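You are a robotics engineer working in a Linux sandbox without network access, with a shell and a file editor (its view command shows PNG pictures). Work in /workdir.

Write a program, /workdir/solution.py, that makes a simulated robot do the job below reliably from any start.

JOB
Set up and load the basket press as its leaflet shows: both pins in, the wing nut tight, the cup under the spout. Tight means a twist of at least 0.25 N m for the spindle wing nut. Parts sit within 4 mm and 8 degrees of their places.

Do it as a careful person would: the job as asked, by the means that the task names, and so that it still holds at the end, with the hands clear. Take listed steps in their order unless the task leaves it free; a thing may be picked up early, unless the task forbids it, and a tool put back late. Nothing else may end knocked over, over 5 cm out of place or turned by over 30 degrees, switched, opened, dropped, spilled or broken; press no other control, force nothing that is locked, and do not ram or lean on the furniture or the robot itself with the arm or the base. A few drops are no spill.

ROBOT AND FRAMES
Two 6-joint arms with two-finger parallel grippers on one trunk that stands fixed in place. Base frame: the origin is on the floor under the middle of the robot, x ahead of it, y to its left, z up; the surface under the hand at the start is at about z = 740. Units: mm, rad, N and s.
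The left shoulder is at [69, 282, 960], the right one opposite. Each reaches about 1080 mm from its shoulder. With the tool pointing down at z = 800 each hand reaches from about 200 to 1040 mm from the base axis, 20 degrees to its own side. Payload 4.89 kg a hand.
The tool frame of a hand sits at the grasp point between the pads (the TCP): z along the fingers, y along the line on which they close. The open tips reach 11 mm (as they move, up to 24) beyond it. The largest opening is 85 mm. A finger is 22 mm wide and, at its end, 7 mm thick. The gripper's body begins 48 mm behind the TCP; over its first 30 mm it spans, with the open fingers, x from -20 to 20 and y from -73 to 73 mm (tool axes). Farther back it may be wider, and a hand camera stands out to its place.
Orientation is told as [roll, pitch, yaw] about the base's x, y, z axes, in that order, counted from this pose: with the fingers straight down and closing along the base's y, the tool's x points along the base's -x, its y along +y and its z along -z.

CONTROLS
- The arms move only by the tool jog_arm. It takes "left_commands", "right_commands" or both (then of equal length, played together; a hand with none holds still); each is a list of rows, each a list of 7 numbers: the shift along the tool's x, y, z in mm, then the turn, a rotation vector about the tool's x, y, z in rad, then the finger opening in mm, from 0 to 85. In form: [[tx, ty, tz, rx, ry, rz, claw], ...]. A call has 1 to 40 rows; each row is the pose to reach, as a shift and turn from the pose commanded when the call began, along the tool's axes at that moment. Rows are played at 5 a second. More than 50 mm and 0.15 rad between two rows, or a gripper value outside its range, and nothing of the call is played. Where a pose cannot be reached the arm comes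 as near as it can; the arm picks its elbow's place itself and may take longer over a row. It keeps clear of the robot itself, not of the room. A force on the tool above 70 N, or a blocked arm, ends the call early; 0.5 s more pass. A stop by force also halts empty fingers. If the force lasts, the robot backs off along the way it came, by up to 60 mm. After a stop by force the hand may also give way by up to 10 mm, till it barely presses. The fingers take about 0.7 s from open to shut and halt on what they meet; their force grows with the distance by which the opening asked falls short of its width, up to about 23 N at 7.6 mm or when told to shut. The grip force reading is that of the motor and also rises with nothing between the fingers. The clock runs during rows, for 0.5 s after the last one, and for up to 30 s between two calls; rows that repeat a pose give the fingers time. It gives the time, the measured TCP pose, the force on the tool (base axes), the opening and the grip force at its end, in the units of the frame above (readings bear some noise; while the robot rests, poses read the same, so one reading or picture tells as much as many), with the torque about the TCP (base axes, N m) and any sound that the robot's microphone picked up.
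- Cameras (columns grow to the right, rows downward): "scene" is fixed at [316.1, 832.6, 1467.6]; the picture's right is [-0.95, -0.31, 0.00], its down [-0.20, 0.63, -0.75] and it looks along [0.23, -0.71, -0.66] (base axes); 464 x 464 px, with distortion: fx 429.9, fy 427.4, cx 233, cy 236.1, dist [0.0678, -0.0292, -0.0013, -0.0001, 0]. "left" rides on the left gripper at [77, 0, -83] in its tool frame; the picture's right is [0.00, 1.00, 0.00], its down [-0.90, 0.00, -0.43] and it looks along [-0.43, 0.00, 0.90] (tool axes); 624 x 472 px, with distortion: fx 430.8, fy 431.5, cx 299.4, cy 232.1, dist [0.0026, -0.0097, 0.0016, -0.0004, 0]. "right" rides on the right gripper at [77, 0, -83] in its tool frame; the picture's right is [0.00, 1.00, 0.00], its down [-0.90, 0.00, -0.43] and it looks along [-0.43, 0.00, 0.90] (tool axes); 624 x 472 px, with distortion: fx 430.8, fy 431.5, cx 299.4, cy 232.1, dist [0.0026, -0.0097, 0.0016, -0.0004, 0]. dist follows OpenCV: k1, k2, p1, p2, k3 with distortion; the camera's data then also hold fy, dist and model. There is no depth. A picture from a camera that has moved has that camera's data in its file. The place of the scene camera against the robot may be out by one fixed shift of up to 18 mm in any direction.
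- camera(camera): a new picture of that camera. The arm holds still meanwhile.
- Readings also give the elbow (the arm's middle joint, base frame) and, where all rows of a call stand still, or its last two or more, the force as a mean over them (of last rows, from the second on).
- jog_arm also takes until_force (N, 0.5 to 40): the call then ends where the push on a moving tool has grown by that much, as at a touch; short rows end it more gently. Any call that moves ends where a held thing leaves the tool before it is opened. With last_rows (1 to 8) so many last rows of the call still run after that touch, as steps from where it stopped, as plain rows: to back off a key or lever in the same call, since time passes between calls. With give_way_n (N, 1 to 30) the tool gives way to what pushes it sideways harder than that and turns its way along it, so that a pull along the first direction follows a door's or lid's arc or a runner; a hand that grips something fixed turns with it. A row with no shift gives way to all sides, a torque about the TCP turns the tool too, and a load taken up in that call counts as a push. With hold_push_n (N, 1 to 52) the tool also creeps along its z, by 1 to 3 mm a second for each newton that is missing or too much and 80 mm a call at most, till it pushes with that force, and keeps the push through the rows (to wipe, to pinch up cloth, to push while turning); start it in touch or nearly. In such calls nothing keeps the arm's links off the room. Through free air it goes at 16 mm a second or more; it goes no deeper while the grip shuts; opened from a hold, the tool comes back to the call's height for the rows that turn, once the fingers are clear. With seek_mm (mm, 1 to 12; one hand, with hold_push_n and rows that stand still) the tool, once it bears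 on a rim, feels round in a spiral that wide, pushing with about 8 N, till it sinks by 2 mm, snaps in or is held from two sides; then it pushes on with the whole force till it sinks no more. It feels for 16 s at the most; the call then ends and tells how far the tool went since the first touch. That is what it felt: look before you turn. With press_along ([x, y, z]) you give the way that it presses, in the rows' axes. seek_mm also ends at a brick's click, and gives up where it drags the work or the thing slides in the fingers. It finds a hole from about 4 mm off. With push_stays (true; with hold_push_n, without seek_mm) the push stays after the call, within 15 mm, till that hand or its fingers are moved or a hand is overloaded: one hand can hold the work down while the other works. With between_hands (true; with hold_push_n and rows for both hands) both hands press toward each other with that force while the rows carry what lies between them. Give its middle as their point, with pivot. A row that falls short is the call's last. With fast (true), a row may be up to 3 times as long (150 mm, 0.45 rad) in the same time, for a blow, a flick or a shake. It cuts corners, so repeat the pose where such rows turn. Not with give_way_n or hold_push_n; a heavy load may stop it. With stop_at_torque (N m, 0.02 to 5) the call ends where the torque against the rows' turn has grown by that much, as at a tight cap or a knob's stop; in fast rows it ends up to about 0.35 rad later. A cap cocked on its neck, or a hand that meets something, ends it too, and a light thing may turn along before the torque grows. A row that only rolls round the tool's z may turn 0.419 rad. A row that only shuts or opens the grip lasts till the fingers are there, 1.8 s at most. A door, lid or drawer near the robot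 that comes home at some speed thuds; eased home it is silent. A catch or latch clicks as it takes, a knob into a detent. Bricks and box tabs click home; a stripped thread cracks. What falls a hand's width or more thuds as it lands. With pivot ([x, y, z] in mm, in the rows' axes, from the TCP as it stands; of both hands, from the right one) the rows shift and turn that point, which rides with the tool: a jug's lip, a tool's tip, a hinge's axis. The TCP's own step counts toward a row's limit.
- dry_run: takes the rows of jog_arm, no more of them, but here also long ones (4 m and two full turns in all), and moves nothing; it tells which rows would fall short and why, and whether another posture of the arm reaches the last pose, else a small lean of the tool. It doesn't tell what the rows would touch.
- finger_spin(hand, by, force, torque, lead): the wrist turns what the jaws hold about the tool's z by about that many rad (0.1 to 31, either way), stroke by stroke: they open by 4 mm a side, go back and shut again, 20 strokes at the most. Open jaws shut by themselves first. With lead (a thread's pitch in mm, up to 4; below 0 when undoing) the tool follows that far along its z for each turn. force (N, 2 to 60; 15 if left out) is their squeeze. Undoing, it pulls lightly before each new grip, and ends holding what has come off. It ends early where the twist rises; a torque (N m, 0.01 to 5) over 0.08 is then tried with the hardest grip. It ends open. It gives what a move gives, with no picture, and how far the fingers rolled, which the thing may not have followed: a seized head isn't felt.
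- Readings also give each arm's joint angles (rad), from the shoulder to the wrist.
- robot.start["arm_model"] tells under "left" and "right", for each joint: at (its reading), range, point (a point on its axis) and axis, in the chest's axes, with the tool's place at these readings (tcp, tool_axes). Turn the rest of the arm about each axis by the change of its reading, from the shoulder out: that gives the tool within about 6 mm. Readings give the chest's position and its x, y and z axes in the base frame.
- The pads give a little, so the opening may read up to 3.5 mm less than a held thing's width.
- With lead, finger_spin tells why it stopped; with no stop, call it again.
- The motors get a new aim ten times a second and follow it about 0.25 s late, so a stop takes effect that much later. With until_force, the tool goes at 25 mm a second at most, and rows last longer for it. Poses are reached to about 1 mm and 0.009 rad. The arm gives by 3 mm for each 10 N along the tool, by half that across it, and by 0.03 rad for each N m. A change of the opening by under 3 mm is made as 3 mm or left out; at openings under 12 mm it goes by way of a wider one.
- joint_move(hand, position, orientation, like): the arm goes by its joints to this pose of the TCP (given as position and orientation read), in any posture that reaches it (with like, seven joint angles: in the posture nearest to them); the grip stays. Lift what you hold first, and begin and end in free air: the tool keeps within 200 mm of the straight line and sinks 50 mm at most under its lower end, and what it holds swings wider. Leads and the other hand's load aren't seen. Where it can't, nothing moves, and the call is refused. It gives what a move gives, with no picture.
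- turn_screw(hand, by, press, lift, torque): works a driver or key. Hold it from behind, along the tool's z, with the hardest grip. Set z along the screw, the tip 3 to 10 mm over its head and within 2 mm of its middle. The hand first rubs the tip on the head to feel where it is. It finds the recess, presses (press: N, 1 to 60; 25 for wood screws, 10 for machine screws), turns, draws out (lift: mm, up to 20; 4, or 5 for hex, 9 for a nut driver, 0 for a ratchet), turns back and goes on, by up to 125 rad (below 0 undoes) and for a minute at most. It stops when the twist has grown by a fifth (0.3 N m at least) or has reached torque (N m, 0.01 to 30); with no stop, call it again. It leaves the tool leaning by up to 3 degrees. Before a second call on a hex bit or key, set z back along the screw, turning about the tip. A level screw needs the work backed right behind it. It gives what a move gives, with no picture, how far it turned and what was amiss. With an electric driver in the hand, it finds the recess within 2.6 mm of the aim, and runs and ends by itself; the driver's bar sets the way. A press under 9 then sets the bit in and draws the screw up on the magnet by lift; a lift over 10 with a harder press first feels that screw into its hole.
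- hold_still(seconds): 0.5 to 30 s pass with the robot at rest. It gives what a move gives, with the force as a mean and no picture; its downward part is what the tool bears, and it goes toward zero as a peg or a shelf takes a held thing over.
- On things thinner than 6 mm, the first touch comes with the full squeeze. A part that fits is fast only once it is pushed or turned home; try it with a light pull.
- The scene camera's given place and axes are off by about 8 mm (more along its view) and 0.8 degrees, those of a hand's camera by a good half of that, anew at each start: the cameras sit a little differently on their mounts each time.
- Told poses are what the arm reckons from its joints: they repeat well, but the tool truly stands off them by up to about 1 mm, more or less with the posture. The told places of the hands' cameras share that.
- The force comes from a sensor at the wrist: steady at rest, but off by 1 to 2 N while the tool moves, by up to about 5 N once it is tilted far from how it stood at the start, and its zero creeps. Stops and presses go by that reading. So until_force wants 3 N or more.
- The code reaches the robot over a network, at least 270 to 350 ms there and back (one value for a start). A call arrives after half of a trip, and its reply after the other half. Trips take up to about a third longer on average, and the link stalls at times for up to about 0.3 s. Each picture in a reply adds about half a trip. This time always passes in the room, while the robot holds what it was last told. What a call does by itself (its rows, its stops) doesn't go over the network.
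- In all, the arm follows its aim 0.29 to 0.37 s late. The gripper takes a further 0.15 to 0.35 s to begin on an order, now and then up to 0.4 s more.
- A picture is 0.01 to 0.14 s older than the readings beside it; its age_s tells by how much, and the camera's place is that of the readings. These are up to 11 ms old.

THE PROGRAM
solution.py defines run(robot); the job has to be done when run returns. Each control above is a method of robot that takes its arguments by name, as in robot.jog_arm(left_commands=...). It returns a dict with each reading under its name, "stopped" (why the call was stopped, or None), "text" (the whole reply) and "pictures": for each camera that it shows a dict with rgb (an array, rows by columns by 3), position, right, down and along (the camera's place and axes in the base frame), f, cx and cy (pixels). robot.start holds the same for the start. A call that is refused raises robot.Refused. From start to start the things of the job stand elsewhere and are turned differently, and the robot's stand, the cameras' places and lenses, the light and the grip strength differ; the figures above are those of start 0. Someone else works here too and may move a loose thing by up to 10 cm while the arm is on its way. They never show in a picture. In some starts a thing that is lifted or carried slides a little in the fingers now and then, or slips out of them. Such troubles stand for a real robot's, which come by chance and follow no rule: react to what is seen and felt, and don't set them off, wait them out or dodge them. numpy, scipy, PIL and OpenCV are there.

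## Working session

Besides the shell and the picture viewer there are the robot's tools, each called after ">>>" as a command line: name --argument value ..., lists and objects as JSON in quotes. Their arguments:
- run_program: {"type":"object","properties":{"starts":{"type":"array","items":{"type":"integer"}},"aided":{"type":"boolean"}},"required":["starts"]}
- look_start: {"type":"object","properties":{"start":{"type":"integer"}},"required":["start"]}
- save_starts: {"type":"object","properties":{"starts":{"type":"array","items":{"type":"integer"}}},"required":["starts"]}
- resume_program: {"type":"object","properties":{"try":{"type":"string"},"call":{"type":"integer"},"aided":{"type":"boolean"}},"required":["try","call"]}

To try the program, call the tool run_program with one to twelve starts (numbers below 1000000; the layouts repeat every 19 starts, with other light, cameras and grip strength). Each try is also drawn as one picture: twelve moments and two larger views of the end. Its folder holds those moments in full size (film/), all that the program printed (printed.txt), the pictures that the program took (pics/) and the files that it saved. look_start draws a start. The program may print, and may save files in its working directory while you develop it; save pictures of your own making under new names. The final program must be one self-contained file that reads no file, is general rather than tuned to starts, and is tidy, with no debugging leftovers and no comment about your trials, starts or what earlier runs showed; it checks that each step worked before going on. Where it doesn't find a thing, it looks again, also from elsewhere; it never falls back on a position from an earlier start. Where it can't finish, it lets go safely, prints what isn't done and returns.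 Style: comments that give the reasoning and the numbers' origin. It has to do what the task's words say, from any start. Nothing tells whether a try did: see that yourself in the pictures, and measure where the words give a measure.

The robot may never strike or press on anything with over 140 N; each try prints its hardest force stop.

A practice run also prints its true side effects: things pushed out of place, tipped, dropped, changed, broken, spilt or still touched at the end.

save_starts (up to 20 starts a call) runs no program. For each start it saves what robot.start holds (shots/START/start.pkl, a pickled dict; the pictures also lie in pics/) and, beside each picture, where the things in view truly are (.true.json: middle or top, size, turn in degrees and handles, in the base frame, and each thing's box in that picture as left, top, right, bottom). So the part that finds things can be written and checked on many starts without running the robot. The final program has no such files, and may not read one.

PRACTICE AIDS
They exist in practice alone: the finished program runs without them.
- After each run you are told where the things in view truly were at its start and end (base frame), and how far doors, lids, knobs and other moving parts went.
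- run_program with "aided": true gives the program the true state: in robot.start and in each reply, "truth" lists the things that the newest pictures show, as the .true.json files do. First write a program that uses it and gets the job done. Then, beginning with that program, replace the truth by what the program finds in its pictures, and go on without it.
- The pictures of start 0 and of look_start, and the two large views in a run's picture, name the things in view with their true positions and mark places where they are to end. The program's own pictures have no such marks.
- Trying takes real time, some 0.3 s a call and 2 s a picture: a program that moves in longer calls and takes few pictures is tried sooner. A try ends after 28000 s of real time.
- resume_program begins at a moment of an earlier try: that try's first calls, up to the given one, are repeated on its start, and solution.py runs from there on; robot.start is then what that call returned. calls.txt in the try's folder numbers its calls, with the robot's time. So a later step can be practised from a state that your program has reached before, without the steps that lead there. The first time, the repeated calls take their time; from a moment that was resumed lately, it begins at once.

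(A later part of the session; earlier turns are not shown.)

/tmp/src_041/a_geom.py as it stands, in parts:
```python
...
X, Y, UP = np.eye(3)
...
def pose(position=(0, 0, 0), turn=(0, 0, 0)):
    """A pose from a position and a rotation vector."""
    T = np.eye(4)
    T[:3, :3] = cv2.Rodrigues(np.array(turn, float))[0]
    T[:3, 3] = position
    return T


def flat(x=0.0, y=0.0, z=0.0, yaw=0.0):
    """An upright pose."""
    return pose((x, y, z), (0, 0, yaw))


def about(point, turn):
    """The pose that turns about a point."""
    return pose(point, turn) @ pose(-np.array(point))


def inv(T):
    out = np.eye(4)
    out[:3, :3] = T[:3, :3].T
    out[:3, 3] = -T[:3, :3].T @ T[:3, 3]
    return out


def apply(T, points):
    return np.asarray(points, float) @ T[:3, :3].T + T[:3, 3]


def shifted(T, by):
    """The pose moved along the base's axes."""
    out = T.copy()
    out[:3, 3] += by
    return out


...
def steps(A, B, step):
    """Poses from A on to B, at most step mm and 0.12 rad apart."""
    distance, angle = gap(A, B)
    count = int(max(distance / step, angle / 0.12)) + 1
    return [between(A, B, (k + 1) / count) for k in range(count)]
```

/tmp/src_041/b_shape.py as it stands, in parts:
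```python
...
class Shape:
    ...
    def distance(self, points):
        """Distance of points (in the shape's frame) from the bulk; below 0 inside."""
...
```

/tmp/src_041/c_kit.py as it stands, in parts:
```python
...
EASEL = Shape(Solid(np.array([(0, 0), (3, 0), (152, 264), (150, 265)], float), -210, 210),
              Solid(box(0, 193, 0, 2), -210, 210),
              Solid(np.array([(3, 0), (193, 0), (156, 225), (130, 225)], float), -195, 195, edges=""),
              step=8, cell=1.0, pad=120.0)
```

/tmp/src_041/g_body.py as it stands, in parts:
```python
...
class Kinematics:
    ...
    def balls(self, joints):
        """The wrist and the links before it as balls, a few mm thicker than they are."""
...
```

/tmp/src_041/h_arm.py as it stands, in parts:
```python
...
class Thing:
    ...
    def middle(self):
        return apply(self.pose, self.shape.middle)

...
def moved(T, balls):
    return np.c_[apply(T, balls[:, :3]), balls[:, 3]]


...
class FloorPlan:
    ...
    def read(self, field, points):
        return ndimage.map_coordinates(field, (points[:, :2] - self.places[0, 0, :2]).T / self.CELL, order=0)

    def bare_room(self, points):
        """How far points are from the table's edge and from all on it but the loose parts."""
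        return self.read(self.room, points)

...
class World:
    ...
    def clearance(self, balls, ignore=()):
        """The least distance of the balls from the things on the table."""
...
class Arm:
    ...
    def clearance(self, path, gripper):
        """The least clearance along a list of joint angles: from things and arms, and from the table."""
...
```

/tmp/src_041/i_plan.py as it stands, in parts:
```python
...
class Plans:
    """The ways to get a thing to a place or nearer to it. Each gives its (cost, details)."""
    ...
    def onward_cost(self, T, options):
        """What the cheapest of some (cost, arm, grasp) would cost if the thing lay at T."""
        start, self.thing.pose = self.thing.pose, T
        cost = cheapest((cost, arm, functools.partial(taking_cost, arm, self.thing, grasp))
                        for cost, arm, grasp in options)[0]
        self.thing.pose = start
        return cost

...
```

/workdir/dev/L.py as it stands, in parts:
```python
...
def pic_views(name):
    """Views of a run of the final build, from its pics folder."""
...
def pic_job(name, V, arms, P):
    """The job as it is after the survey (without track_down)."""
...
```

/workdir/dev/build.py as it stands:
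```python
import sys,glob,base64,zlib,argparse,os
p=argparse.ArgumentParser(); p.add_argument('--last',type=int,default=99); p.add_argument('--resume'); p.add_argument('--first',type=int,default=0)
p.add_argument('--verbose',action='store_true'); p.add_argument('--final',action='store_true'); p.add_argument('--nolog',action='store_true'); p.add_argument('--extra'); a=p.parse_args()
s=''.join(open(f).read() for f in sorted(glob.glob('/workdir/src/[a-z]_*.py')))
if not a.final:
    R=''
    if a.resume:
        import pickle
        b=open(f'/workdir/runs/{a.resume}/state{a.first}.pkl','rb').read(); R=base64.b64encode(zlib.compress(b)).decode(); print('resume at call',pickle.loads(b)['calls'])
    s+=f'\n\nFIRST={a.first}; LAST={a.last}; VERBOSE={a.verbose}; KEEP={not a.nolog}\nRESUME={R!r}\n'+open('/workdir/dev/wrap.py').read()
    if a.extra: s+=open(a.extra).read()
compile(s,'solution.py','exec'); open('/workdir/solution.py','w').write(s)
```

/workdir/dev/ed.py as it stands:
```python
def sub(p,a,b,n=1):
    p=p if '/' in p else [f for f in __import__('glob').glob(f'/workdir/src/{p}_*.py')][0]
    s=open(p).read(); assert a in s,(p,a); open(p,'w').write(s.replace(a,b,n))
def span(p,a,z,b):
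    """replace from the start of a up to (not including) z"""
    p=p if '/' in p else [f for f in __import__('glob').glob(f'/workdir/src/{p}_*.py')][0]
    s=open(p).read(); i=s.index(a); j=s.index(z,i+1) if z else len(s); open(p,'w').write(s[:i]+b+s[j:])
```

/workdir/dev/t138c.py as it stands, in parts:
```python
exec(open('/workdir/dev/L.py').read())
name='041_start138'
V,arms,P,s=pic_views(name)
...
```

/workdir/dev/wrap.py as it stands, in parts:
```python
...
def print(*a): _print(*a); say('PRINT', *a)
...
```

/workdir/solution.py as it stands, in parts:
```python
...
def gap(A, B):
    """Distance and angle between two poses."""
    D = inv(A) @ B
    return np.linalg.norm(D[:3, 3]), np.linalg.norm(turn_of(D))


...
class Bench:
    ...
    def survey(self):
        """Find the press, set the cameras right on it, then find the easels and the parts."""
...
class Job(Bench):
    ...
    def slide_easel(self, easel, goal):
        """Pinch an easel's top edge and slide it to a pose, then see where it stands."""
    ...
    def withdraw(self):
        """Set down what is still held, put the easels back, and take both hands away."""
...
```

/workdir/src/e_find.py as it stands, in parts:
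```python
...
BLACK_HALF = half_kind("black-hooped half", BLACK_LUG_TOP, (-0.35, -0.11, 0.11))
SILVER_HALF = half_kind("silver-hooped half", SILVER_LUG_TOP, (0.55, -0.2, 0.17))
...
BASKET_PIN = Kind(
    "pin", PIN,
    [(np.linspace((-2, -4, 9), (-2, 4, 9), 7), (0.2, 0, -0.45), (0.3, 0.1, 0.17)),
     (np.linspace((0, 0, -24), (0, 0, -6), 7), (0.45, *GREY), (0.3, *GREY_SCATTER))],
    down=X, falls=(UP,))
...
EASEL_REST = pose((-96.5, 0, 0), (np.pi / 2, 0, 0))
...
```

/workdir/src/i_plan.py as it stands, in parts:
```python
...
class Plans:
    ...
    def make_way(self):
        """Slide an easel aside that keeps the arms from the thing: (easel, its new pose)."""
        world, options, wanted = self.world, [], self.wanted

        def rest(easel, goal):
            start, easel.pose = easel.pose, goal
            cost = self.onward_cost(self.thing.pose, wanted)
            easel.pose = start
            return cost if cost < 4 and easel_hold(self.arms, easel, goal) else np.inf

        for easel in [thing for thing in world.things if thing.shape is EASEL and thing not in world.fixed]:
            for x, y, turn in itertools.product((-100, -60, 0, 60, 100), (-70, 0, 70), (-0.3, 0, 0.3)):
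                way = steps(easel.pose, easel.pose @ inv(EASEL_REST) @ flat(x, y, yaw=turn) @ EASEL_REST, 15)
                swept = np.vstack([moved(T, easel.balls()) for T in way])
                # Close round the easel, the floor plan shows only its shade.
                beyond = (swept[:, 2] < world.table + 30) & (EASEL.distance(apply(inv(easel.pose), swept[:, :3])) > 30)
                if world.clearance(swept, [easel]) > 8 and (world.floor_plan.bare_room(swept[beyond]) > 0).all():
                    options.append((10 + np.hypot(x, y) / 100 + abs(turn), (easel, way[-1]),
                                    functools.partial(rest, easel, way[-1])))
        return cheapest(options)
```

```bash
cd /workdir; cat > dev/t138d.py <<'E'
exec(open('/workdir/dev/L.py').read())
name='041_start138'
V,arms,P,s=pic_views(name)
job=pic_job(name,V,arms,P); w=job.world
def put(th,pl): th.place,pl.thing,pl.done=pl,th,True; th.pose=w.press.pose@pl.pose
for th in w.things:
    if th.kind is BLACK_HALF: put(th,job.places[0])
    if th.kind is SILVER_HALF: put(th,job.places[1])
pins=[t for t in w.things if t.kind is BASKET_PIN]
put(pins[1],job.places[2]); pin=pins[0]
place=job.places[3]; home=pin.pose; world=w
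easel=[t for t in w.things if t.shape is EASEL][1]
moves=[]
for x, y, turn in itertools.product((0,50,100,150,200), (-70,-35, 0,35, 70), (-0.3,-0.15,0,0.15,0.3,0.45,0.6)):
    way = steps(easel.pose, easel.pose @ inv(EASEL_REST) @ flat(x, y, yaw=turn) @ EASEL_REST, 15)
    swept = np.vstack([moved(T, easel.balls()) for T in way])
    beyond = (swept[:, 2] < world.table + 30) & (EASEL.distance(apply(inv(easel.pose), swept[:, :3])) > 30)
    c=world.clearance(swept,[easel,pin]); br=world.floor_plan.bare_room(swept[beyond])
    if c>8: moves.append(((x,y,turn),way[-1],(br<=0).sum()))
print([(m,int(b)) for m,T,b in moves if b<6])
for x,y,a in [(985,-433,-179),(975,-542,83),(941,-493,179),(992,-451,54),(951,-493,-131),(956,-473,-68),(979,-515,44),(966,-515,-161),(911,-519,-147),(987,-483,93)]:
    pin.pose=home; pin.pose=shifted(about(pin.middle,np.radians(a)*UP)@home,np.r_[x-pin.middle[0],y-pin.middle[1],0])
    pl=Plans(job.arms,pin,place,[]); wanted=pl.wanted
    w.things.remove(easel); free=pl.onward_cost(pin.pose,wanted); w.things.append(easel)
    res=[]
    for m,T,b in moves:
        if b<6:
            s,easel.pose=easel.pose,T; c=pl.onward_cost(pin.pose,wanted); easel.pose=s
            if c<np.inf: res.append((m,int(b),round(float(c),1)))
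    print((x,y,a),'free',round(free,1),sorted(res,key=lambda r:(r[1],r[2]))[:5],flush=True)
E
time python dev/t138d.py
```

```text
[((0, -35, -0.3), 0), ((0, -35, -0.15), 0), ((0, 0, -0.3), 0), ((0, 0, -0.15), 0), ((0, 0, 0), 0), ((0, 0, 0.15), 0), ((50, -70, 0.45), 0), ((50, -35, -0.15), 3), ((50, -35, 0), 0), ((50, -35, 0.15), 0), ((50, -35, 0.3), 0), ((50, -35, 0.45), 0), ((50, 0, 0.15), 0), ((50, 0, 0.3), 0), ((50, 0, 0.45), 0), ((100, -70, 0.15), 0), ((100, -35, 0.45), 0), ((100, -35, 0.6), 0), ((100, 0, 0.45), 0), ((100, 0, 0.6), 0), ((150, -70, 0.6), 0), ((150, -35, 0.6), 0)]
(985, -433, -179) free 0.6 [((100, -35, 0.6), 0, 0.6), ((100, 0, 0.45), 0, 0.6), ((100, 0, 0.6), 0, 0.6), ((150, -70, 0.6), 0, 0.6), ((150, -35, 0.6), 0, 0.6)]
(975, -542, 83) free 0.3 [((100, 0, 0.6), 0, 0.3), ((150, -70, 0.6), 0, 0.3), ((150, -35, 0.6), 0, 0.3), ((100, 0, 0.45), 0, 4.7)]
(941, -493, 179) free 0.3 [((100, -35, 0.45), 0, 0.3), ((100, -35, 0.6), 0, 0.3), ((100, 0, 0.45), 0, 0.3), ((100, 0, 0.6), 0, 0.3), ((150, -70, 0.6), 0, 0.3)]
(992, -451, 54) free 0.3 [((100, -35, 0.45), 0, 0.3), ((100, -35, 0.6), 0, 0.3), ((100, 0, 0.45), 0, 0.3), ((100, 0, 0.6), 0, 0.3), ((150, -70, 0.6), 0, 0.3)]
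(951, -493, -131) free 0.3 [((100, -35, 0.45), 0, 0.3), ((100, -35, 0.6), 0, 0.3), ((100, 0, 0.45), 0, 0.3), ((100, 0, 0.6), 0, 0.3), ((150, -70, 0.6), 0, 0.3)]
(956, -473, -68) free 0.4 [((100, -35, 0.45), 0, 0.4), ((100, -35, 0.6), 0, 0.4), ((100, 0, 0.45), 0, 0.4), ((100, 0, 0.6), 0, 0.4), ((150, -70, 0.6), 0, 0.4)]
(979, -515, 44) free 0.3 [((100, -35, 0.45), 0, 0.3), ((100, -35, 0.6), 0, 0.3), ((100, 0, 0.45), 0, 0.3), ((100, 0, 0.6), 0, 0.3), ((150, -70, 0.6), 0, 0.3)]
(966, -515, -161) free 0.5 [((100, 0, 0.6), 0, 0.5), ((150, -70, 0.6), 0, 0.5), ((150, -35, 0.6), 0, 0.5), ((100, -35, 0.6), 0, 0.6), ((100, 0, 0.45), 0, 0.6)]
(911, -519, -147) free 0.2 [((100, -35, 0.45), 0, 0.2), ((100, -35, 0.6), 0, 0.2), ((100, 0, 0.45), 0, 0.2), ((100, 0, 0.6), 0, 0.2), ((150, -70, 0.6), 0, 0.2)]
(987, -483, 93) free 0.4 [((100, 0, 0.6), 0, 0.4), ((150, -70, 0.6), 0, 0.4), ((150, -35, 0.6), 0, 0.4), ((100, -35, 0.6), 0, 0.5), ((100, 0, 0.45), 0, 0.5)]
real	1m1.501s
user	1m16.097s
sys	0m1.071s
```

```bash
cd /workdir; python - <<'E'
exec(open('/workdir/dev/ed.py').read())
sub('i','''        for easel in [thing for thing in world.things if thing.shape is EASEL and thing not in world.fixed]:
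            for x, y, turn in itertools.product((-100, -60, 0, 60, 100), (-70, 0, 70), (-0.3, 0, 0.3)):
''','''        turns = (-0.48, -0.3, 0, 0.3, 0.48)  # all under the 30 degrees that the job allows
        for easel in [thing for thing in world.things if thing.shape is EASEL and thing not in world.fixed]:
            for x, y, turn in itertools.product((-100, -60, 0, 60, 100), (-70, -35, 0, 35, 70), turns):
''')
E
time python dev/t138c.py
```

```text
[ 924.52 -477.02] 0 make_way [-64.29  28.56] 0.30 4.0
[ 939.45 -444.89] 16 make_way [-64.29  28.56] 0.30 3.7
[ 985.43 -432.8 ] -179 make_way [-70.87  44.61] 0.48 3.4
[ 974.56 -542.32] 83 make_way [-110.87   44.64] 0.48 2.9
[ 879.12 -426.18] 15 move_over 2.2
[ 896.48 -487.85] -170 make_way [-70.87  44.61] 0.48 3.6
[ 940.68 -493.31] 179 make_way [-70.87  44.61] 0.48 2.8
[ 991.84 -451.05] 54 make_way [-70.87  44.61] 0.48 2.2
[ 950.91 -492.57] -131 make_way [-110.87   44.64] 0.48 2.7
[ 955.53 -473.47] -68 make_way [-110.87   44.64] 0.48 2.9
[ 904.62 -467.01] -64 make_way [-64.29  28.56] 0.30 3.6
[ 937.73 -499.71] -39 make_way [-70.87  44.61] 0.48 3.5
[ 979.16 -515.22] 44 make_way [-110.87   44.64] 0.48 2.4
[ 888.04 -424.31] -159 move_over 1.8
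[ 901.58 -525.98] -18 make_way [-70.87  44.61] 0.48 3.5
[ 966.01 -514.73] -161 make_way [-110.87   44.64] 0.48 2.5
[ 911.16 -519.23] -147 make_way [-70.87  44.61] 0.48 2.9
[ 935.77 -505.21] 62 make_way [-70.87  44.61] 0.48 3.2
[ 914.06 -460.19] 178 make_way [-64.29  28.56] 0.30 3.3
[ 987.38 -482.62] 93 make_way [-110.87   44.64] 0.48 2.7
[ 924.16 -472.92] 103 make_way [-64.29  28.56] 0.30 3.5
[ 912.58 -444.19] 76 make_way [-64.29  28.56] 0.30 3.9
[ 985.01 -530.93] 82 no grasp was found for the pin 2.4
[ 984.36 -411.51] -175 move_over 1.6
[ 975.43 -409.66] 165 move_over 1.6
[ 875.35 -410.85] 140 make_way [-64.29  28.56] 0.30 4.4
real	2m13.373s
user	2m25.896s
sys	0m1.497s
```

```bash
cd /workdir; python dev/build.py --final; cp solution.py /tmp/solution_042.py; cat >> solution.py <<'E'


def run(robot):
    job = Job(robot)
    job.survey()
    easel = min((t for t in job.world.things if t.shape is EASEL), key=lambda t: t.middle[1])
    home = easel.pose
    goal = home @ inv(EASEL_REST) @ flat(100, 0, yaw=0.48) @ EASEL_REST
    job.homes[easel] = home
    job.slide_easel(easel, goal)
    print("aside", gap(easel.pose, goal), easel.middle, job.world.fixed)
    job.withdraw()
    print("back", gap(easel.pose, home), easel.middle)
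E
```

```text
(no output)
```

>>> run_program --starts '[138]'

```text
start 138: the program ran to its end; ended at 240 s after 70 calls; force stops 0; side effects: none; picture: runs/044_start138/film.png
truly, at the start (base frame, mm): black-hooped basket half middle [901.0, 182.0, 776.0], turned -91.0 degrees; silver-hooped basket half middle [804.0, 161.0, 776.0], turned 89.0 degrees; basket pin middle [925.0, -477.0, 747.0], turned -149.0 degrees; mash bag middle [662.0, 130.0, 766.0], turned -62.0 degrees; half-moon board middle [638.0, -33.0, 747.0], turned -17.0 degrees; press block middle [753.0, -263.0, 753.0], turned 173.0 degrees; basket pin middle [851.0, -191.0, 747.0], turned -82.0 degrees; mash bag middle [719.0, 272.0, 766.0], turned -99.0 degrees; half-moon board middle [625.0, -339.0, 747.0], turned -10.0 degrees; press block middle [641.0, -194.0, 753.0], turned 144.0 degrees; thrust plate middle [826.0, -375.0, 751.0], turned -63.0 degrees; must cup middle [642.0, 270.0, 761.0], turned 78.0 degrees; spindle wing nut middle [814.0, -258.0, 752.0], turned -132.0 degrees; thrust collar middle [695.0, 425.0, 744.0], turned -90.0 degrees
truly, at the end (base frame, mm): black-hooped basket half middle [901.0, 182.0, 776.0], turned -91.0 degrees; silver-hooped basket half middle [804.0, 161.0, 776.0], turned 89.0 degrees; basket pin middle [925.0, -477.0, 747.0], turned -149.0 degrees; mash bag middle [662.0, 130.0, 766.0], turned -62.0 degrees; half-moon board middle [638.0, -33.0, 747.0], turned -17.0 degrees; press block middle [753.0, -263.0, 753.0], turned 173.0 degrees; basket pin middle [851.0, -191.0, 747.0], turned -82.0 degrees; mash bag middle [719.0, 272.0, 766.0], turned -99.0 degrees; half-moon board middle [625.0, -339.0, 747.0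], turned -10.0 degrees; press block middle [641.0, -194.0, 753.0], turned 144.0 degrees; thrust plate middle [826.0, -375.0, 751.0], turned -63.0 degrees; must cup middle [642.0, 270.0, 761.0], turned 78.0 degrees; spindle wing nut middle [814.0, -258.0, 752.0], turned -132.0 degrees
aside (np.float64(4.796233695083886), np.float64(0.003673757016337899)) [ 665.90773436 -656.82104708  872.67096478] []
back (np.float64(2.85451977911927), np.float64(0.003103617822949704)) [ 767.2874865  -659.72956621  872.670888  ]
```

```bash
cd /workdir; python dev/build.py --final; cmp solution.py /tmp/solution_042.py && echo same; diff /tmp/solution_041.py solution.py; awk 'length>120' solution.py | wc -l; python -m pyflakes solution.py 2>&1 | head; tail -15 solution.py
```

```text
same
835c835
<         odd, plain = 0, 0
---
>         faint, sharp = 0, 0
838,841c838,842
<             slope = np.hypot(*np.gradient(tints[..., 0]))
<             strange = (np.abs(tints[..., 1:]).max(2) > 0.09) | (slope > 0.1)
<             odd, plain = odd + seen * strange, plain + seen * ~strange
<         return plain > odd
---
>             hue, edge = np.abs(tints[..., 1:]).max(2), np.hypot(*np.gradient(tints[..., 0])) > 0.1
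>             faint = faint + seen * np.where((hue > 0.09) | edge, 1, -1)
>             sharp = sharp + seen * np.where((hue > 0.18) | edge, 1, -1)
>         # The lamps' sheen is a little off the wood's colour too, but it has no outline.
>         return ~ndimage.binary_propagation(sharp >= 0, mask=faint >= 0)
1923a1925
>         turns = (-0.48, -0.3, 0, 0.3, 0.48)  # all under the 30 degrees that the job allows
1925c1927
<             for x, y, turn in itertools.product((-100, -60, 0, 60, 100), (-70, 0, 70), (-0.3, 0, 0.3)):
---
>             for x, y, turn in itertools.product((-100, -60, 0, 60, 100), (-70, -35, 0, 35, 70), turns):
0
python3.13: No module named pyflakes
            with contextlib.suppress(Trouble):
                self.park(arm)


def run(robot):
    job = Job(robot)
    try:
        job.survey()
        for place in job.places:
            job.fill(place)
    except (Stuck, Trouble, robot.Refused) as reason:
        print(f"Stopped: {reason}")
    job.withdraw()
    undone = [place.name for place in job.places if not place.done]
    print("Not done: " + ", ".join(undone) if undone else "The press is set up and loaded.")
```

>>> run_program --starts '[157,147,148,149,150,151,152,153,155,156,158,159]'

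```text
start 157: the program ran to its end; ended at 1051 s after 403 calls; force stops 0; side effects: none; picture: runs/045_start157/film.png
truly, at the start (base frame, mm): black-hooped basket half middle [902.0, 182.0, 776.0], turned -91.0 degrees; silver-hooped basket half middle [804.0, 161.0, 776.0], turned 89.0 degrees; basket pin middle [925.0, -478.0, 747.0], turned -149.0 degrees; mash bag middle [662.0, 130.0, 766.0], turned -62.0 degrees; half-moon board middle [638.0, -33.0, 747.0], turned -17.0 degrees; press block middle [753.0, -264.0, 753.0], turned 173.0 degrees; basket pin middle [851.0, -191.0, 747.0], turned -82.0 degrees; mash bag middle [719.0, 272.0, 766.0], turned -99.0 degrees; half-moon board middle [625.0, -339.0, 747.0], turned -10.0 degrees; press block middle [641.0, -194.0, 753.0], turned 144.0 degrees; thrust plate middle [826.0, -375.0, 751.0], turned -63.0 degrees; must cup middle [642.0, 270.0, 761.0], turned 78.0 degrees; spindle wing nut middle [814.0, -258.0, 752.0], turned -132.0 degrees
truly, at the end (base frame, mm): black-hooped basket half middle [861.0, -40.0, 842.0], turned -90.0 degrees; silver-hooped basket half middle [809.0, -40.0, 842.0], turned 90.0 degrees; basket pin middle [835.0, 37.0, 860.0], turned 72.0 degrees; mash bag middle [810.0, -39.0, 832.0], turned 91.0 degrees; half-moon board middle [861.0, -41.0, 865.0], turned -92.0 degrees; press block middle [834.0, -60.0, 885.0], turned 90.0 degrees; basket pin middle [835.0, -117.0, 860.0], turned 150.0 degrees; mash bag middle [860.0, -42.0, 832.0], turned -90.0 degrees; half-moon board middle [810.0, -41.0, 865.0], turned 90.0 degrees; press block middle [834.0, -20.0, 885.0], turned 90.0 degrees; thrust plate middle [835.0, -40.0, 909.0], turned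 -32.0 degrees; must cup middle [718.0, -41.0, 769.0], turned 77.0 degrees; spindle wing nut middle [835.0, -40.0, 932.0], turned 40.0 degrees
An easel keeps the arms from the pin; it is slid aside till the job is over.
The press is set up and loaded.

start 147: the program ran to its end; ended at 1099 s after 418 calls; force stops 0; side effects: none; picture: runs/045_start147/film.png
truly, at the start (base frame, mm): black-hooped basket half middle [386.0, 358.0, 776.0], turned 86.0 degrees; silver-hooped basket half middle [633.0, 301.0, 776.0], turned 144.0 degrees; basket pin middle [514.0, -34.0, 747.0], turned 63.0 degrees; mash bag middle [592.0, 460.0, 766.0], turned 73.0 degrees; half-moon board middle [504.0, -141.0, 747.0], turned 82.0 degrees; press block middle [695.0, -40.0, 753.0], turned -70.0 degrees; basket pin middle [548.0, -293.0, 746.0], turned 25.0 degrees; mash bag middle [413.0, 142.0, 766.0], turned 68.0 degrees; half-moon board middle [407.0, 2.0, 747.0], turned 131.0 degrees; press block middle [667.0, -136.0, 753.0], turned 101.0 degrees; thrust plate middle [635.0, -219.0, 751.0], turned 41.0 degrees; must cup middle [695.0, 490.0, 761.0], turned 170.0 degrees; spindle wing nut middle [938.0, -222.0, 752.0], turned -150.0 degrees; pin block middle [765.0, -205.0, 751.0], turned -90.0 degrees; siphon leaflet middle [597.0, -521.0, 873.0], turned 102.0 degrees
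truly, at the end (base frame, mm): black-hooped basket half middle [711.0, 110.0, 842.0], turned -90.0 degrees; silver-hooped basket half middle [659.0, 110.0, 842.0], turned 90.0 degrees; basket pin middle [686.0, 33.0, 860.0], turned -140.0 degrees; mash bag middle [660.0, 110.0, 832.0], turned 91.0 degrees; half-moon board middle [711.0, 111.0, 865.0], turned -90.0 degrees; press block middle [684.0, 90.0, 885.0], turned 89.0 degrees; basket pin middle [685.0, 187.0, 860.0], turned -56.0 degrees; half-moon board middle [659.0, 109.0, 865.0], turned 89.0 degrees; press block middle [685.0, 129.0, 885.0], turned 90.0 degrees; thrust plate middle [685.0, 110.0, 909.0], turned 39.0 degrees; must cup middle [569.0, 111.0, 769.0], turned -116.0 degrees; spindle wing nut middle [685.0, 110.0, 932.0], turned 146.0 degrees; siphon leaflet middle [597.0, -521.0, 873.0], turned 102.0 degrees; thrust collar middle [545.0, 575.0, 744.0], turned -90.0 degrees; filter plate middle [525.0, 700.0, 746.0], turned -90.0 degrees
second pin: the pin needs another grasp
The press is set up and loaded.

start 148: the program ran to its end; ended at 1159 s after 432 calls; force stops 0; side effects: none; picture: runs/045_start148/film.png
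truly, at the start (base frame, mm): black-hooped basket half middle [719.0, 270.0, 776.0], turned -99.0 degrees; silver-hooped basket half middle [610.0, 237.0, 776.0], turned 98.0 degrees; basket pin middle [614.0, -147.0, 747.0], turned 51.0 degrees; mash bag middle [410.0, 0.0, 766.0], turned -125.0 degrees; half-moon board middle [491.0, -151.0, 747.0], turned -91.0 degrees; press block middle [442.0, -265.0, 753.0], turned 36.0 degrees; basket pin middle [709.0, -143.0, 747.0], turned 46.0 degrees; mash bag middle [354.0, 201.0, 766.0], turned 57.0 degrees; half-moon board middle [616.0, -344.0, 747.0], turned 177.0 degrees; press block middle [323.0, -256.0, 753.0], turned -130.0 degrees; thrust plate middle [608.0, -251.0, 751.0], turned -5.0 degrees; must cup middle [520.0, 410.0, 761.0], turned 82.0 degrees; spindle wing nut middle [724.0, -200.0, 752.0], turned -10.0 degrees; siphon leaflet middle [571.0, -610.0, 873.0], turned 90.0 degrees; pin block middle [715.0, -305.0, 751.0], turned -90.0 degrees
truly, at the end (base frame, mm): black-hooped basket half middle [661.0, 9.0, 842.0], turned -90.0 degrees; silver-hooped basket half middle [608.0, 9.0, 842.0], turned 90.0 degrees; basket pin middle [634.0, 87.0, 860.0], turned -85.0 degrees; mash bag middle [611.0, 11.0, 832.0], turned 91.0 degrees; half-moon board middle [662.0, 11.0, 865.0], turned -92.0 degrees; press block middle [636.0, 29.0, 885.0], turned -91.0 degrees; basket pin middle [635.0, -68.0, 860.0], turned 134.0 degrees; half-moon board middle [609.0, 10.0, 865.0], turned 89.0 degrees; press block middle [635.0, -10.0, 885.0], turned -91.0 degrees; thrust plate middle [636.0, 9.0, 909.0], turned -5.0 degrees; must cup middle [519.0, 11.0, 769.0], turned -24.0 degrees; spindle wing nut middle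 [635.0, 10.0, 932.0], turned -141.0 degrees; siphon leaflet middle [571.0, -610.0, 873.0], turned 90.0 degrees; filter plate middle [475.0, 600.0, 746.0], turned -90.0 degrees; thrust collar middle [495.0, 475.0, 744.0], turned -90.0 degrees
second pin: the pin has swung in the fingers
front board: the half-moon board slipped out of the fingers
The press is set up and loaded.

start 149: the program ran to its end; ended at 1010 s after 391 calls; force stops 0; side effects: none; picture: runs/045_start149/film.png
truly, at the start (base frame, mm): black-hooped basket half middle [754.0, 337.0, 776.0], turned -91.0 degrees; silver-hooped basket half middle [612.0, 234.0, 776.0], turned 58.0 degrees; basket pin middle [545.0, -119.0, 747.0], turned 24.0 degrees; mash bag middle [415.0, 150.0, 766.0], turned 23.0 degrees; half-moon board middle [426.0, -41.0, 747.0], turned 91.0 degrees; press block middle [735.0, -101.0, 753.0], turned 20.0 degrees; basket pin middle [476.0, -153.0, 747.0], turned -57.0 degrees; mash bag middle [523.0, 411.0, 766.0], turned 103.0 degrees; half-moon board middle [459.0, -249.0, 747.0], turned -112.0 degrees; press block middle [619.0, -152.0, 753.0], turned -87.0 degrees; thrust plate middle [573.0, -246.0, 751.0], turned -73.0 degrees; must cup middle [666.0, 438.0, 761.0], turned 82.0 degrees; spindle wing nut middle [875.0, -273.0, 752.0], turned 94.0 degrees; siphon leaflet middle [621.0, -560.0, 873.0], turned 90.0 degrees; pin block middle [765.0, -255.0, 751.0], turned -90.0 degrees
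truly, at the end (base frame, mm): black-hooped basket half middle [711.0, 60.0, 842.0], turned -90.0 degrees; silver-hooped basket half middle [658.0, 60.0, 842.0], turned 90.0 degrees; basket pin middle [684.0, 137.0, 860.0], turned -30.0 degrees; mash bag middle [659.0, 59.0, 832.0], turned 88.0 degrees; half-moon board middle [711.0, 58.0, 865.0], turned -92.0 degrees; press block middle [685.0, 79.0, 885.0], turned -90.0 degrees; basket pin middle [685.0, -17.0, 860.0], turned -133.0 degrees; half-moon board middle [658.0, 59.0, 865.0], turned 88.0 degrees; press block middle [685.0, 40.0, 885.0], turned 90.0 degrees; thrust plate middle [686.0, 59.0, 909.0], turned -68.0 degrees; must cup middle [568.0, 60.0, 769.0], turned 158.0 degrees; spindle wing nut middle [685.0, 60.0, 932.0], turned -32.0 degrees; siphon leaflet middle [621.0, -560.0, 873.0], turned 90.0 degrees; filter plate middle [525.0, 650.0, 746.0], turned -90.0 degrees
first pin: the pin has swung in the fingers
The press is set up and loaded.

start 150: the program ran to its end; ended at 1082 s after 419 calls; force stops 0; side effects: none; picture: runs/045_start150/film.png
truly, at the start (base frame, mm): black-hooped basket half middle [609.0, 220.0, 776.0], turned -169.0 degrees; silver-hooped basket half middle [380.0, 24.0, 776.0], turned 170.0 degrees; basket pin middle [634.0, -227.0, 747.0], turned 19.0 degrees; mash bag middle [416.0, 160.0, 766.0], turned -141.0 degrees; half-moon board middle [462.0, -122.0, 747.0], turned -119.0 degrees; press block middle [627.0, -130.0, 753.0], turned -157.0 degrees; basket pin middle [741.0, -26.0, 747.0], turned 168.0 degrees; mash bag middle [358.0, 283.0, 766.0], turned -64.0 degrees; half-moon board middle [441.0, -279.0, 747.0], turned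 41.0 degrees; press block middle [813.0, -251.0, 753.0], turned -34.0 degrees; thrust plate middle [725.0, -358.0, 751.0], turned 76.0 degrees; must cup middle [557.0, 363.0, 761.0], turned -140.0 degrees; spindle wing nut middle [732.0, -85.0, 752.0], turned 59.0 degrees; pin block middle [715.0, -255.0, 751.0], turned -90.0 degrees; thrust collar middle [495.0, 525.0, 744.0], turned -90.0 degrees; siphon leaflet middle [571.0, -560.0, 873.0], turned 90.0 degrees
truly, at the end (base frame, mm): black-hooped basket half middle [661.0, 60.0, 842.0], turned -89.0 degrees; silver-hooped basket half middle [609.0, 60.0, 842.0], turned 90.0 degrees; basket pin middle [635.0, -18.0, 860.0], turned -109.0 degrees; half-moon board middle [661.0, 60.0, 865.0], turned -91.0 degrees; press block middle [634.0, 80.0, 885.0], turned 90.0 degrees; basket pin middle [635.0, 136.0, 860.0], turned -21.0 degrees; mash bag middle [609.0, 59.0, 832.0], turned 89.0 degrees; half-moon board middle [610.0, 59.0, 865.0], turned 90.0 degrees; press block middle [636.0, 40.0, 885.0], turned 90.0 degrees; thrust plate middle [635.0, 60.0, 909.0], turned 68.0 degrees; must cup middle [520.0, 60.0, 769.0], turned 115.0 degrees; spindle wing nut middle [635.0, 60.0, 932.0], turned -58.0 degrees; siphon leaflet middle [571.0, -560.0, 873.0], turned 90.0 degrees; thrust collar middle [495.0, 525.0, 744.0], turned -90.0 degrees
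The press is set up and loaded.

start 151: the program ran to its end; ended at 1457 s after 519 calls; force stops 0; side effects: none; picture: runs/045_start151/film.png
truly, at the start (base frame, mm): black-hooped basket half middle [710.0, 190.0, 776.0], turned 90.0 degrees; silver-hooped basket half middle [589.0, 135.0, 776.0], turned -67.0 degrees; basket pin middle [685.0, -320.0, 747.0], turned -168.0 degrees; mash bag middle [413.0, 46.0, 766.0], turned 85.0 degrees; half-moon board middle [518.0, -224.0, 747.0], turned -80.0 degrees; press block middle [600.0, -234.0, 753.0], turned -23.0 degrees; basket pin middle [736.0, -82.0, 750.0], turned 131.0 degrees; mash bag middle [445.0, 201.0, 766.0], turned -37.0 degrees; half-moon board middle [486.0, -348.0, 747.0], turned -152.0 degrees; press block middle [409.0, -130.0, 753.0], turned -163.0 degrees; thrust plate middle [612.0, -387.0, 751.0], turned 77.0 degrees; must cup middle [528.0, 373.0, 761.0], turned 177.0 degrees; spindle wing nut middle [706.0, -231.0, 752.0], turned -51.0 degrees; pin block middle [715.0, -355.0, 751.0], turned -90.0 degrees; star nut middle [639.0, 425.0, 750.0], turned -90.0 degrees; press leaflet middle [877.0, -64.0, 873.0], turned -88.0 degrees
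truly, at the end (base frame, mm): black-hooped basket half middle [661.0, -39.0, 842.0], turned -89.0 degrees; silver-hooped basket half middle [609.0, -40.0, 842.0], turned 90.0 degrees; basket pin middle [635.0, -117.0, 860.0], turned -152.0 degrees; half-moon board middle [661.0, -42.0, 865.0], turned -90.0 degrees; press block middle [635.0, -59.0, 885.0], turned 90.0 degrees; basket pin middle [634.0, 37.0, 860.0], turned 58.0 degrees; mash bag middle [611.0, -40.0, 832.0], turned -90.0 degrees; half-moon board middle [608.0, -41.0, 865.0], turned 94.0 degrees; press block middle [635.0, -21.0, 885.0], turned 90.0 degrees; thrust plate middle [635.0, -40.0, 909.0], turned 82.0 degrees; must cup middle [518.0, -40.0, 769.0], turned -109.0 degrees; spindle wing nut middle [635.0, -40.0, 932.0], turned 150.0 degrees; siphon leaflet middle [571.0, -660.0, 873.0], turned 90.0 degrees; filter plate middle [475.0, 550.0, 746.0], turned -90.0 degrees
black-hooped half: the black-hooped half slipped out of the fingers
back mash bag: the mash bag slipped out of the fingers
The press is set up and loaded.

start 152: the program ran to its end; ended at 1247 s after 445 calls; force stops 0; side effects: none; picture: runs/045_start152/film.png
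truly, at the start (base frame, mm): black-hooped basket half middle [758.0, 398.0, 776.0], turned -54.0 degrees; silver-hooped basket half middle [613.0, 275.0, 776.0], turned 85.0 degrees; basket pin middle [798.0, -198.0, 747.0], turned -80.0 degrees; mash bag middle [494.0, 274.0, 766.0], turned -139.0 degrees; half-moon board middle [517.0, -110.0, 747.0], turned -90.0 degrees; press block middle [364.0, 52.0, 753.0], turned 55.0 degrees; basket pin middle [496.0, -271.0, 747.0], turned 52.0 degrees; mash bag middle [405.0, 446.0, 766.0], turned 180.0 degrees; half-moon board middle [409.0, -186.0, 747.0], turned -22.0 degrees; press block middle [436.0, -92.0, 753.0], turned 141.0 degrees; thrust plate middle [603.0, -199.0, 751.0], turned -15.0 degrees; must cup middle [576.0, 452.0, 761.0], turned 137.0 degrees; spindle wing nut middle [638.0, -101.0, 752.0], turned -62.0 degrees; press leaflet middle [878.0, 63.0, 873.0], turned -89.0 degrees; pin block middle [715.0, -255.0, 751.0], turned -90.0 degrees; star nut middle [639.0, 525.0, 750.0], turned -90.0 degrees
truly, at the end (base frame, mm): black-hooped basket half middle [661.0, 60.0, 842.0], turned -90.0 degrees; silver-hooped basket half middle [609.0, 60.0, 842.0], turned 91.0 degrees; basket pin middle [635.0, -17.0, 860.0], turned -148.0 degrees; mash bag middle [610.0, 60.0, 832.0], turned 88.0 degrees; half-moon board middle [662.0, 62.0, 865.0], turned -89.0 degrees; press block middle [636.0, 41.0, 885.0], turned 90.0 degrees; basket pin middle [635.0, 137.0, 860.0], turned -21.0 degrees; half-moon board middle [610.0, 61.0, 865.0], turned 90.0 degrees; press block middle [635.0, 80.0, 885.0], turned 91.0 degrees; thrust plate middle [635.0, 60.0, 909.0], turned 44.0 degrees; must cup middle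 [519.0, 60.0, 769.0], turned 136.0 degrees; spindle wing nut middle [635.0, 60.0, 932.0], turned 148.0 degrees; siphon leaflet middle [571.0, -560.0, 873.0], turned 90.0 degrees; filter plate middle [475.0, 650.0, 746.0], turned -90.0 degrees; thrust collar middle [495.0, 525.0, 744.0], turned -90.0 degrees
back board: the half-moon board slipped out of the fingers
thrust plate: the thrust plate slipped out of the fingers
The press is set up and loaded.

start 153: the program ran to its end; ended at 1041 s after 399 calls; force stops 0; side effects: none; picture: runs/045_start153/film.png
truly, at the start (base frame, mm): black-hooped basket half middle [704.0, 279.0, 776.0], turned 89.0 degrees; silver-hooped basket half middle [556.0, 144.0, 776.0], turned 165.0 degrees; basket pin middle [751.0, -79.0, 747.0], turned -137.0 degrees; mash bag middle [396.0, 89.0, 766.0], turned -62.0 degrees; half-moon board middle [418.0, -214.0, 747.0], turned 25.0 degrees; press block middle [477.0, -407.0, 753.0], turned -108.0 degrees; basket pin middle [658.0, -322.0, 747.0], turned 145.0 degrees; mash bag middle [530.0, 275.0, 766.0], turned -73.0 degrees; half-moon board middle [407.0, -66.0, 747.0], turned 39.0 degrees; press block middle [404.0, -294.0, 753.0], turned -82.0 degrees; thrust plate middle [588.0, -310.0, 751.0], turned -2.0 degrees; must cup middle [385.0, 268.0, 761.0], turned -30.0 degrees; spindle wing nut middle [803.0, -351.0, 752.0], turned 42.0 degrees; siphon leaflet middle [571.0, -660.0, 873.0], turned 90.0 degrees; pin block middle [715.0, -355.0, 751.0], turned -90.0 degrees; press leaflet middle [879.0, -40.0, 873.0], turned -90.0 degrees
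truly, at the end (base frame, mm): black-hooped basket half middle [661.0, -40.0, 842.0], turned -90.0 degrees; silver-hooped basket half middle [608.0, -40.0, 842.0], turned 90.0 degrees; basket pin middle [635.0, 37.0, 860.0], turned -36.0 degrees; mash bag middle [609.0, -40.0, 832.0], turned 91.0 degrees; half-moon board middle [660.0, -41.0, 865.0], turned -93.0 degrees; press block middle [635.0, -21.0, 885.0], turned 90.0 degrees; basket pin middle [635.0, -118.0, 860.0], turned -158.0 degrees; half-moon board middle [608.0, -41.0, 865.0], turned 88.0 degrees; press block middle [635.0, -60.0, 885.0], turned 90.0 degrees; thrust plate middle [635.0, -41.0, 909.0], turned -4.0 degrees; must cup middle [518.0, -40.0, 769.0], turned -135.0 degrees; spindle wing nut middle [635.0, -40.0, 932.0], turned -31.0 degrees; siphon leaflet middle [571.0, -660.0, 873.0], turned 90.0 degrees; filter plate middle [475.0, 550.0, 746.0], turned -90.0 degrees
The press is set up and loaded.

start 155: the program ran to its end; ended at 1018 s after 390 calls; force stops 0; side effects: none; picture: runs/045_start155/film.png
truly, at the start (base frame, mm): black-hooped basket half middle [710.0, 289.0, 776.0], turned -89.0 degrees; silver-hooped basket half middle [533.0, 288.0, 776.0], turned 116.0 degrees; basket pin middle [835.0, -265.0, 747.0], turned -126.0 degrees; mash bag middle [409.0, 196.0, 766.0], turned 99.0 degrees; half-moon board middle [658.0, -96.0, 747.0], turned -35.0 degrees; press block middle [450.0, 78.0, 753.0], turned 0.0 degrees; basket pin middle [535.0, -111.0, 747.0], turned -167.0 degrees; mash bag middle [336.0, 462.0, 766.0], turned -68.0 degrees; half-moon board middle [414.0, -173.0, 747.0], turned 24.0 degrees; press block middle [419.0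, -29.0, 753.0], turned -20.0 degrees; thrust plate middle [543.0, -199.0, 751.0], turned -107.0 degrees; must cup middle [561.0, 500.0, 761.0], turned 62.0 degrees; spindle wing nut middle [895.0, -112.0, 752.0], turned 87.0 degrees; siphon leaflet middle [571.0, -510.0, 873.0], turned 90.0 degrees; pin block middle [715.0, -205.0, 751.0], turned -90.0 degrees
truly, at the end (base frame, mm): black-hooped basket half middle [662.0, 110.0, 842.0], turned -90.0 degrees; silver-hooped basket half middle [609.0, 109.0, 842.0], turned 91.0 degrees; basket pin middle [636.0, 33.0, 860.0], turned -138.0 degrees; half-moon board middle [610.0, 109.0, 865.0], turned 90.0 degrees; press block middle [634.0, 90.0, 885.0], turned 90.0 degrees; basket pin middle [635.0, 187.0, 860.0], turned -55.0 degrees; mash bag middle [611.0, 111.0, 832.0], turned 91.0 degrees; half-moon board middle [661.0, 111.0, 865.0], turned -89.0 degrees; press block middle [636.0, 130.0, 885.0], turned -90.0 degrees; thrust plate middle [635.0, 110.0, 909.0], turned -112.0 degrees; must cup middle [520.0, 109.0, 769.0], turned 62.0 degrees; spindle wing nut middle [635.0, 110.0, 932.0], turned -30.0 degrees; siphon leaflet middle [571.0, -510.0, 873.0], turned 90.0 degrees; thrust collar middle [495.0, 575.0, 744.0], turned -90.0 degrees
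second pin: the pin has swung in the fingers
The press is set up and loaded.

start 156: the program ran to its end; ended at 1404 s after 484 calls; force stops 0; side effects: none; picture: runs/045_start156/film.png
truly, at the start (base frame, mm): black-hooped basket half middle [738.0, 351.0, 776.0], turned 48.0 degrees; silver-hooped basket half middle [591.0, 252.0, 776.0], turned 99.0 degrees; basket pin middle [500.0, -277.0, 747.0], turned -87.0 degrees; mash bag middle [461.0, 135.0, 766.0], turned -156.0 degrees; half-moon board middle [423.0, -69.0, 747.0], turned 12.0 degrees; press block middle [610.0, -208.0, 753.0], turned 152.0 degrees; basket pin middle [672.0, -194.0, 747.0], turned 16.0 degrees; mash bag middle [444.0, 391.0, 766.0], turned -133.0 degrees; half-moon board middle [456.0, -179.0, 747.0], turned 9.0 degrees; press block middle [399.0, 32.0, 753.0], turned -59.0 degrees; thrust plate middle [377.0, -310.0, 751.0], turned -170.0 degrees; must cup middle [554.0, 420.0, 761.0], turned 85.0 degrees; spindle wing nut middle [784.0, -416.0, 752.0], turned -174.0 degrees; pin block middle [715.0, -305.0, 751.0], turned -90.0 degrees; thrust collar middle [495.0, 475.0, 744.0], turned -90.0 degrees; thrust collar middle [577.0, 475.0, 744.0], turned -90.0 degrees
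truly, at the end (base frame, mm): black-hooped basket half middle [661.0, 10.0, 842.0], turned -90.0 degrees; silver-hooped basket half middle [609.0, 10.0, 842.0], turned 90.0 degrees; basket pin middle [635.0, -67.0, 860.0], turned -134.0 degrees; mash bag middle [608.0, 12.0, 832.0], turned 91.0 degrees; half-moon board middle [661.0, 10.0, 865.0], turned -89.0 degrees; press block middle [636.0, -9.0, 885.0], turned 89.0 degrees; basket pin middle [635.0, 87.0, 860.0], turned -28.0 degrees; half-moon board middle [610.0, 10.0, 865.0], turned -89.0 degrees; press block middle [634.0, 30.0, 885.0], turned 90.0 degrees; thrust plate middle [635.0, 9.0, 909.0], turned -158.0 degrees; must cup middle [519.0, 10.0, 769.0], turned 80.0 degrees; spindle wing nut middle [635.0, 10.0, 932.0], turned 150.0 degrees; siphon leaflet middle [571.0, -610.0, 873.0], turned 90.0 degrees; filter plate middle [475.0, 600.0, 746.0], turned -90.0 degrees; thrust collar middle [495.0, 475.0, 744.0], turned -90.0 degrees; filter plate middle [557.0, 600.0, 746.0], turned -90.0 degrees
back board: the half-moon board does not lie in the fingers as it should
back board: the half-moon board slipped out of the fingers
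front board: the half-moon board slipped out of the fingers
first block: the press block is not between the pads
The press is set up and loaded.

start 158: the program ran to its end; ended at 1599 s after 565 calls; force stops 0; side effects: none; picture: runs/045_start158/film.png
truly, at the start (base frame, mm): black-hooped basket half middle [715.0, 215.0, 776.0], turned -88.0 degrees; silver-hooped basket half middle [592.0, 245.0, 776.0], turned 116.0 degrees; basket pin middle [651.0, -207.0, 747.0], turned -31.0 degrees; mash bag middle [411.0, 145.0, 766.0], turned 15.0 degrees; half-moon board middle [374.0, -189.0, 747.0], turned 11.0 degrees; press block middle [663.0, -139.0, 753.0], turned 90.0 degrees; basket pin middle [680.0, -109.0, 747.0], turned -103.0 degrees; mash bag middle [465.0, 257.0, 766.0], turned 116.0 degrees; half-moon board middle [475.0, -310.0, 747.0], turned 101.0 degrees; press block middle [352.0, 54.0, 753.0], turned -55.0 degrees; thrust plate middle [853.0, -321.0, 751.0], turned 152.0 degrees; must cup middle [780.0, 405.0, 761.0], turned -171.0 degrees; spindle wing nut middle [553.0, -188.0, 752.0], turned -64.0 degrees; pin block middle [715.0, -305.0, 751.0], turned -90.0 degrees
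truly, at the end (base frame, mm): black-hooped basket half middle [662.0, 9.0, 842.0], turned -90.0 degrees; silver-hooped basket half middle [609.0, 10.0, 842.0], turned 89.0 degrees; basket pin middle [635.0, -67.0, 860.0], turned -154.0 degrees; mash bag middle [611.0, 10.0, 832.0], turned 90.0 degrees; half-moon board middle [661.0, 11.0, 865.0], turned -90.0 degrees; press block middle [635.0, -10.0, 885.0], turned -90.0 degrees; basket pin middle [636.0, 87.0, 860.0], turned 109.0 degrees; half-moon board middle [609.0, 11.0, 865.0], turned 90.0 degrees; press block middle [635.0, 29.0, 885.0], turned -90.0 degrees; thrust plate middle [635.0, 10.0, 909.0], turned 157.0 degrees; must cup middle [518.0, 10.0, 769.0], turned -170.0 degrees; spindle wing nut middle [635.0, 10.0, 932.0], turned -38.0 degrees; siphon leaflet middle [571.0, -610.0, 873.0], turned 90.0 degrees; filter plate middle [475.0, 600.0, 746.0], turned -90.0 degrees; thrust collar middle [495.0, 475.0, 744.0], turned -90.0 degrees; filter plate middle [557.0, 600.0, 746.0], turned -90.0 degrees
first pin: the first pin does not go into its place
second pin: the pin slipped out of the fingers
back mash bag: the mash bag slipped out of the fingers
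wing nut: the wing nut slipped out of the fingers
The press is set up and loaded.

start 159: the program ran to its end; ended at 1223 s after 444 calls; force stops 0; side effects: none; picture: runs/045_start159/film.png
truly, at the start (base frame, mm): black-hooped basket half middle [663.0, 368.0, 776.0], turned -15.0 degrees; silver-hooped basket half middle [592.0, 210.0, 776.0], turned 138.0 degrees; basket pin middle [704.0, -344.0, 747.0], turned 171.0 degrees; mash bag middle [417.0, 171.0, 766.0], turned -60.0 degrees; half-moon board middle [412.0, -15.0, 747.0], turned 74.0 degrees; press block middle [806.0, -354.0, 753.0], turned -108.0 degrees; basket pin middle [559.0, -142.0, 747.0], turned -86.0 degrees; mash bag middle [410.0, 327.0, 766.0], turned -85.0 degrees; half-moon board middle [368.0, -206.0, 747.0], turned 146.0 degrees; press block middle [571.0, -287.0, 753.0], turned -55.0 degrees; thrust plate middle [687.0, -82.0, 751.0], turned -134.0 degrees; must cup middle [521.0, 357.0, 761.0], turned 38.0 degrees; spindle wing nut middle [822.0, -233.0, 752.0], turned -143.0 degrees; pin block middle [715.0, -255.0, 751.0], turned -90.0 degrees; siphon leaflet middle [571.0, -560.0, 873.0], turned 90.0 degrees
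truly, at the end (base frame, mm): black-hooped basket half middle [661.0, 60.0, 842.0], turned -90.0 degrees; silver-hooped basket half middle [609.0, 61.0, 842.0], turned 90.0 degrees; basket pin middle [635.0, 137.0, 860.0], turned -54.0 degrees; mash bag middle [610.0, 61.0, 832.0], turned 88.0 degrees; half-moon board middle [661.0, 61.0, 865.0], turned -90.0 degrees; press block middle [633.0, 80.0, 885.0], turned 91.0 degrees; basket pin middle [635.0, -17.0, 860.0], turned 3.0 degrees; mash bag middle [661.0, 59.0, 832.0], turned -90.0 degrees; half-moon board middle [609.0, 61.0, 865.0], turned 90.0 degrees; press block middle [635.0, 40.0, 885.0], turned -90.0 degrees; thrust plate middle [635.0, 60.0, 909.0], turned -134.0 degrees; must cup middle [518.0, 61.0, 769.0], turned -62.0 degrees; spindle wing nut middle [635.0, 60.0, 932.0], turned 149.0 degrees; siphon leaflet middle [571.0, -560.0, 873.0], turned 90.0 degrees; thrust collar middle [495.0, 525.0, 744.0], turned -90.0 degrees
first pin: the pin is not between the pads
second pin: the pin slipped out of the fingers
The press is set up and loaded.
```

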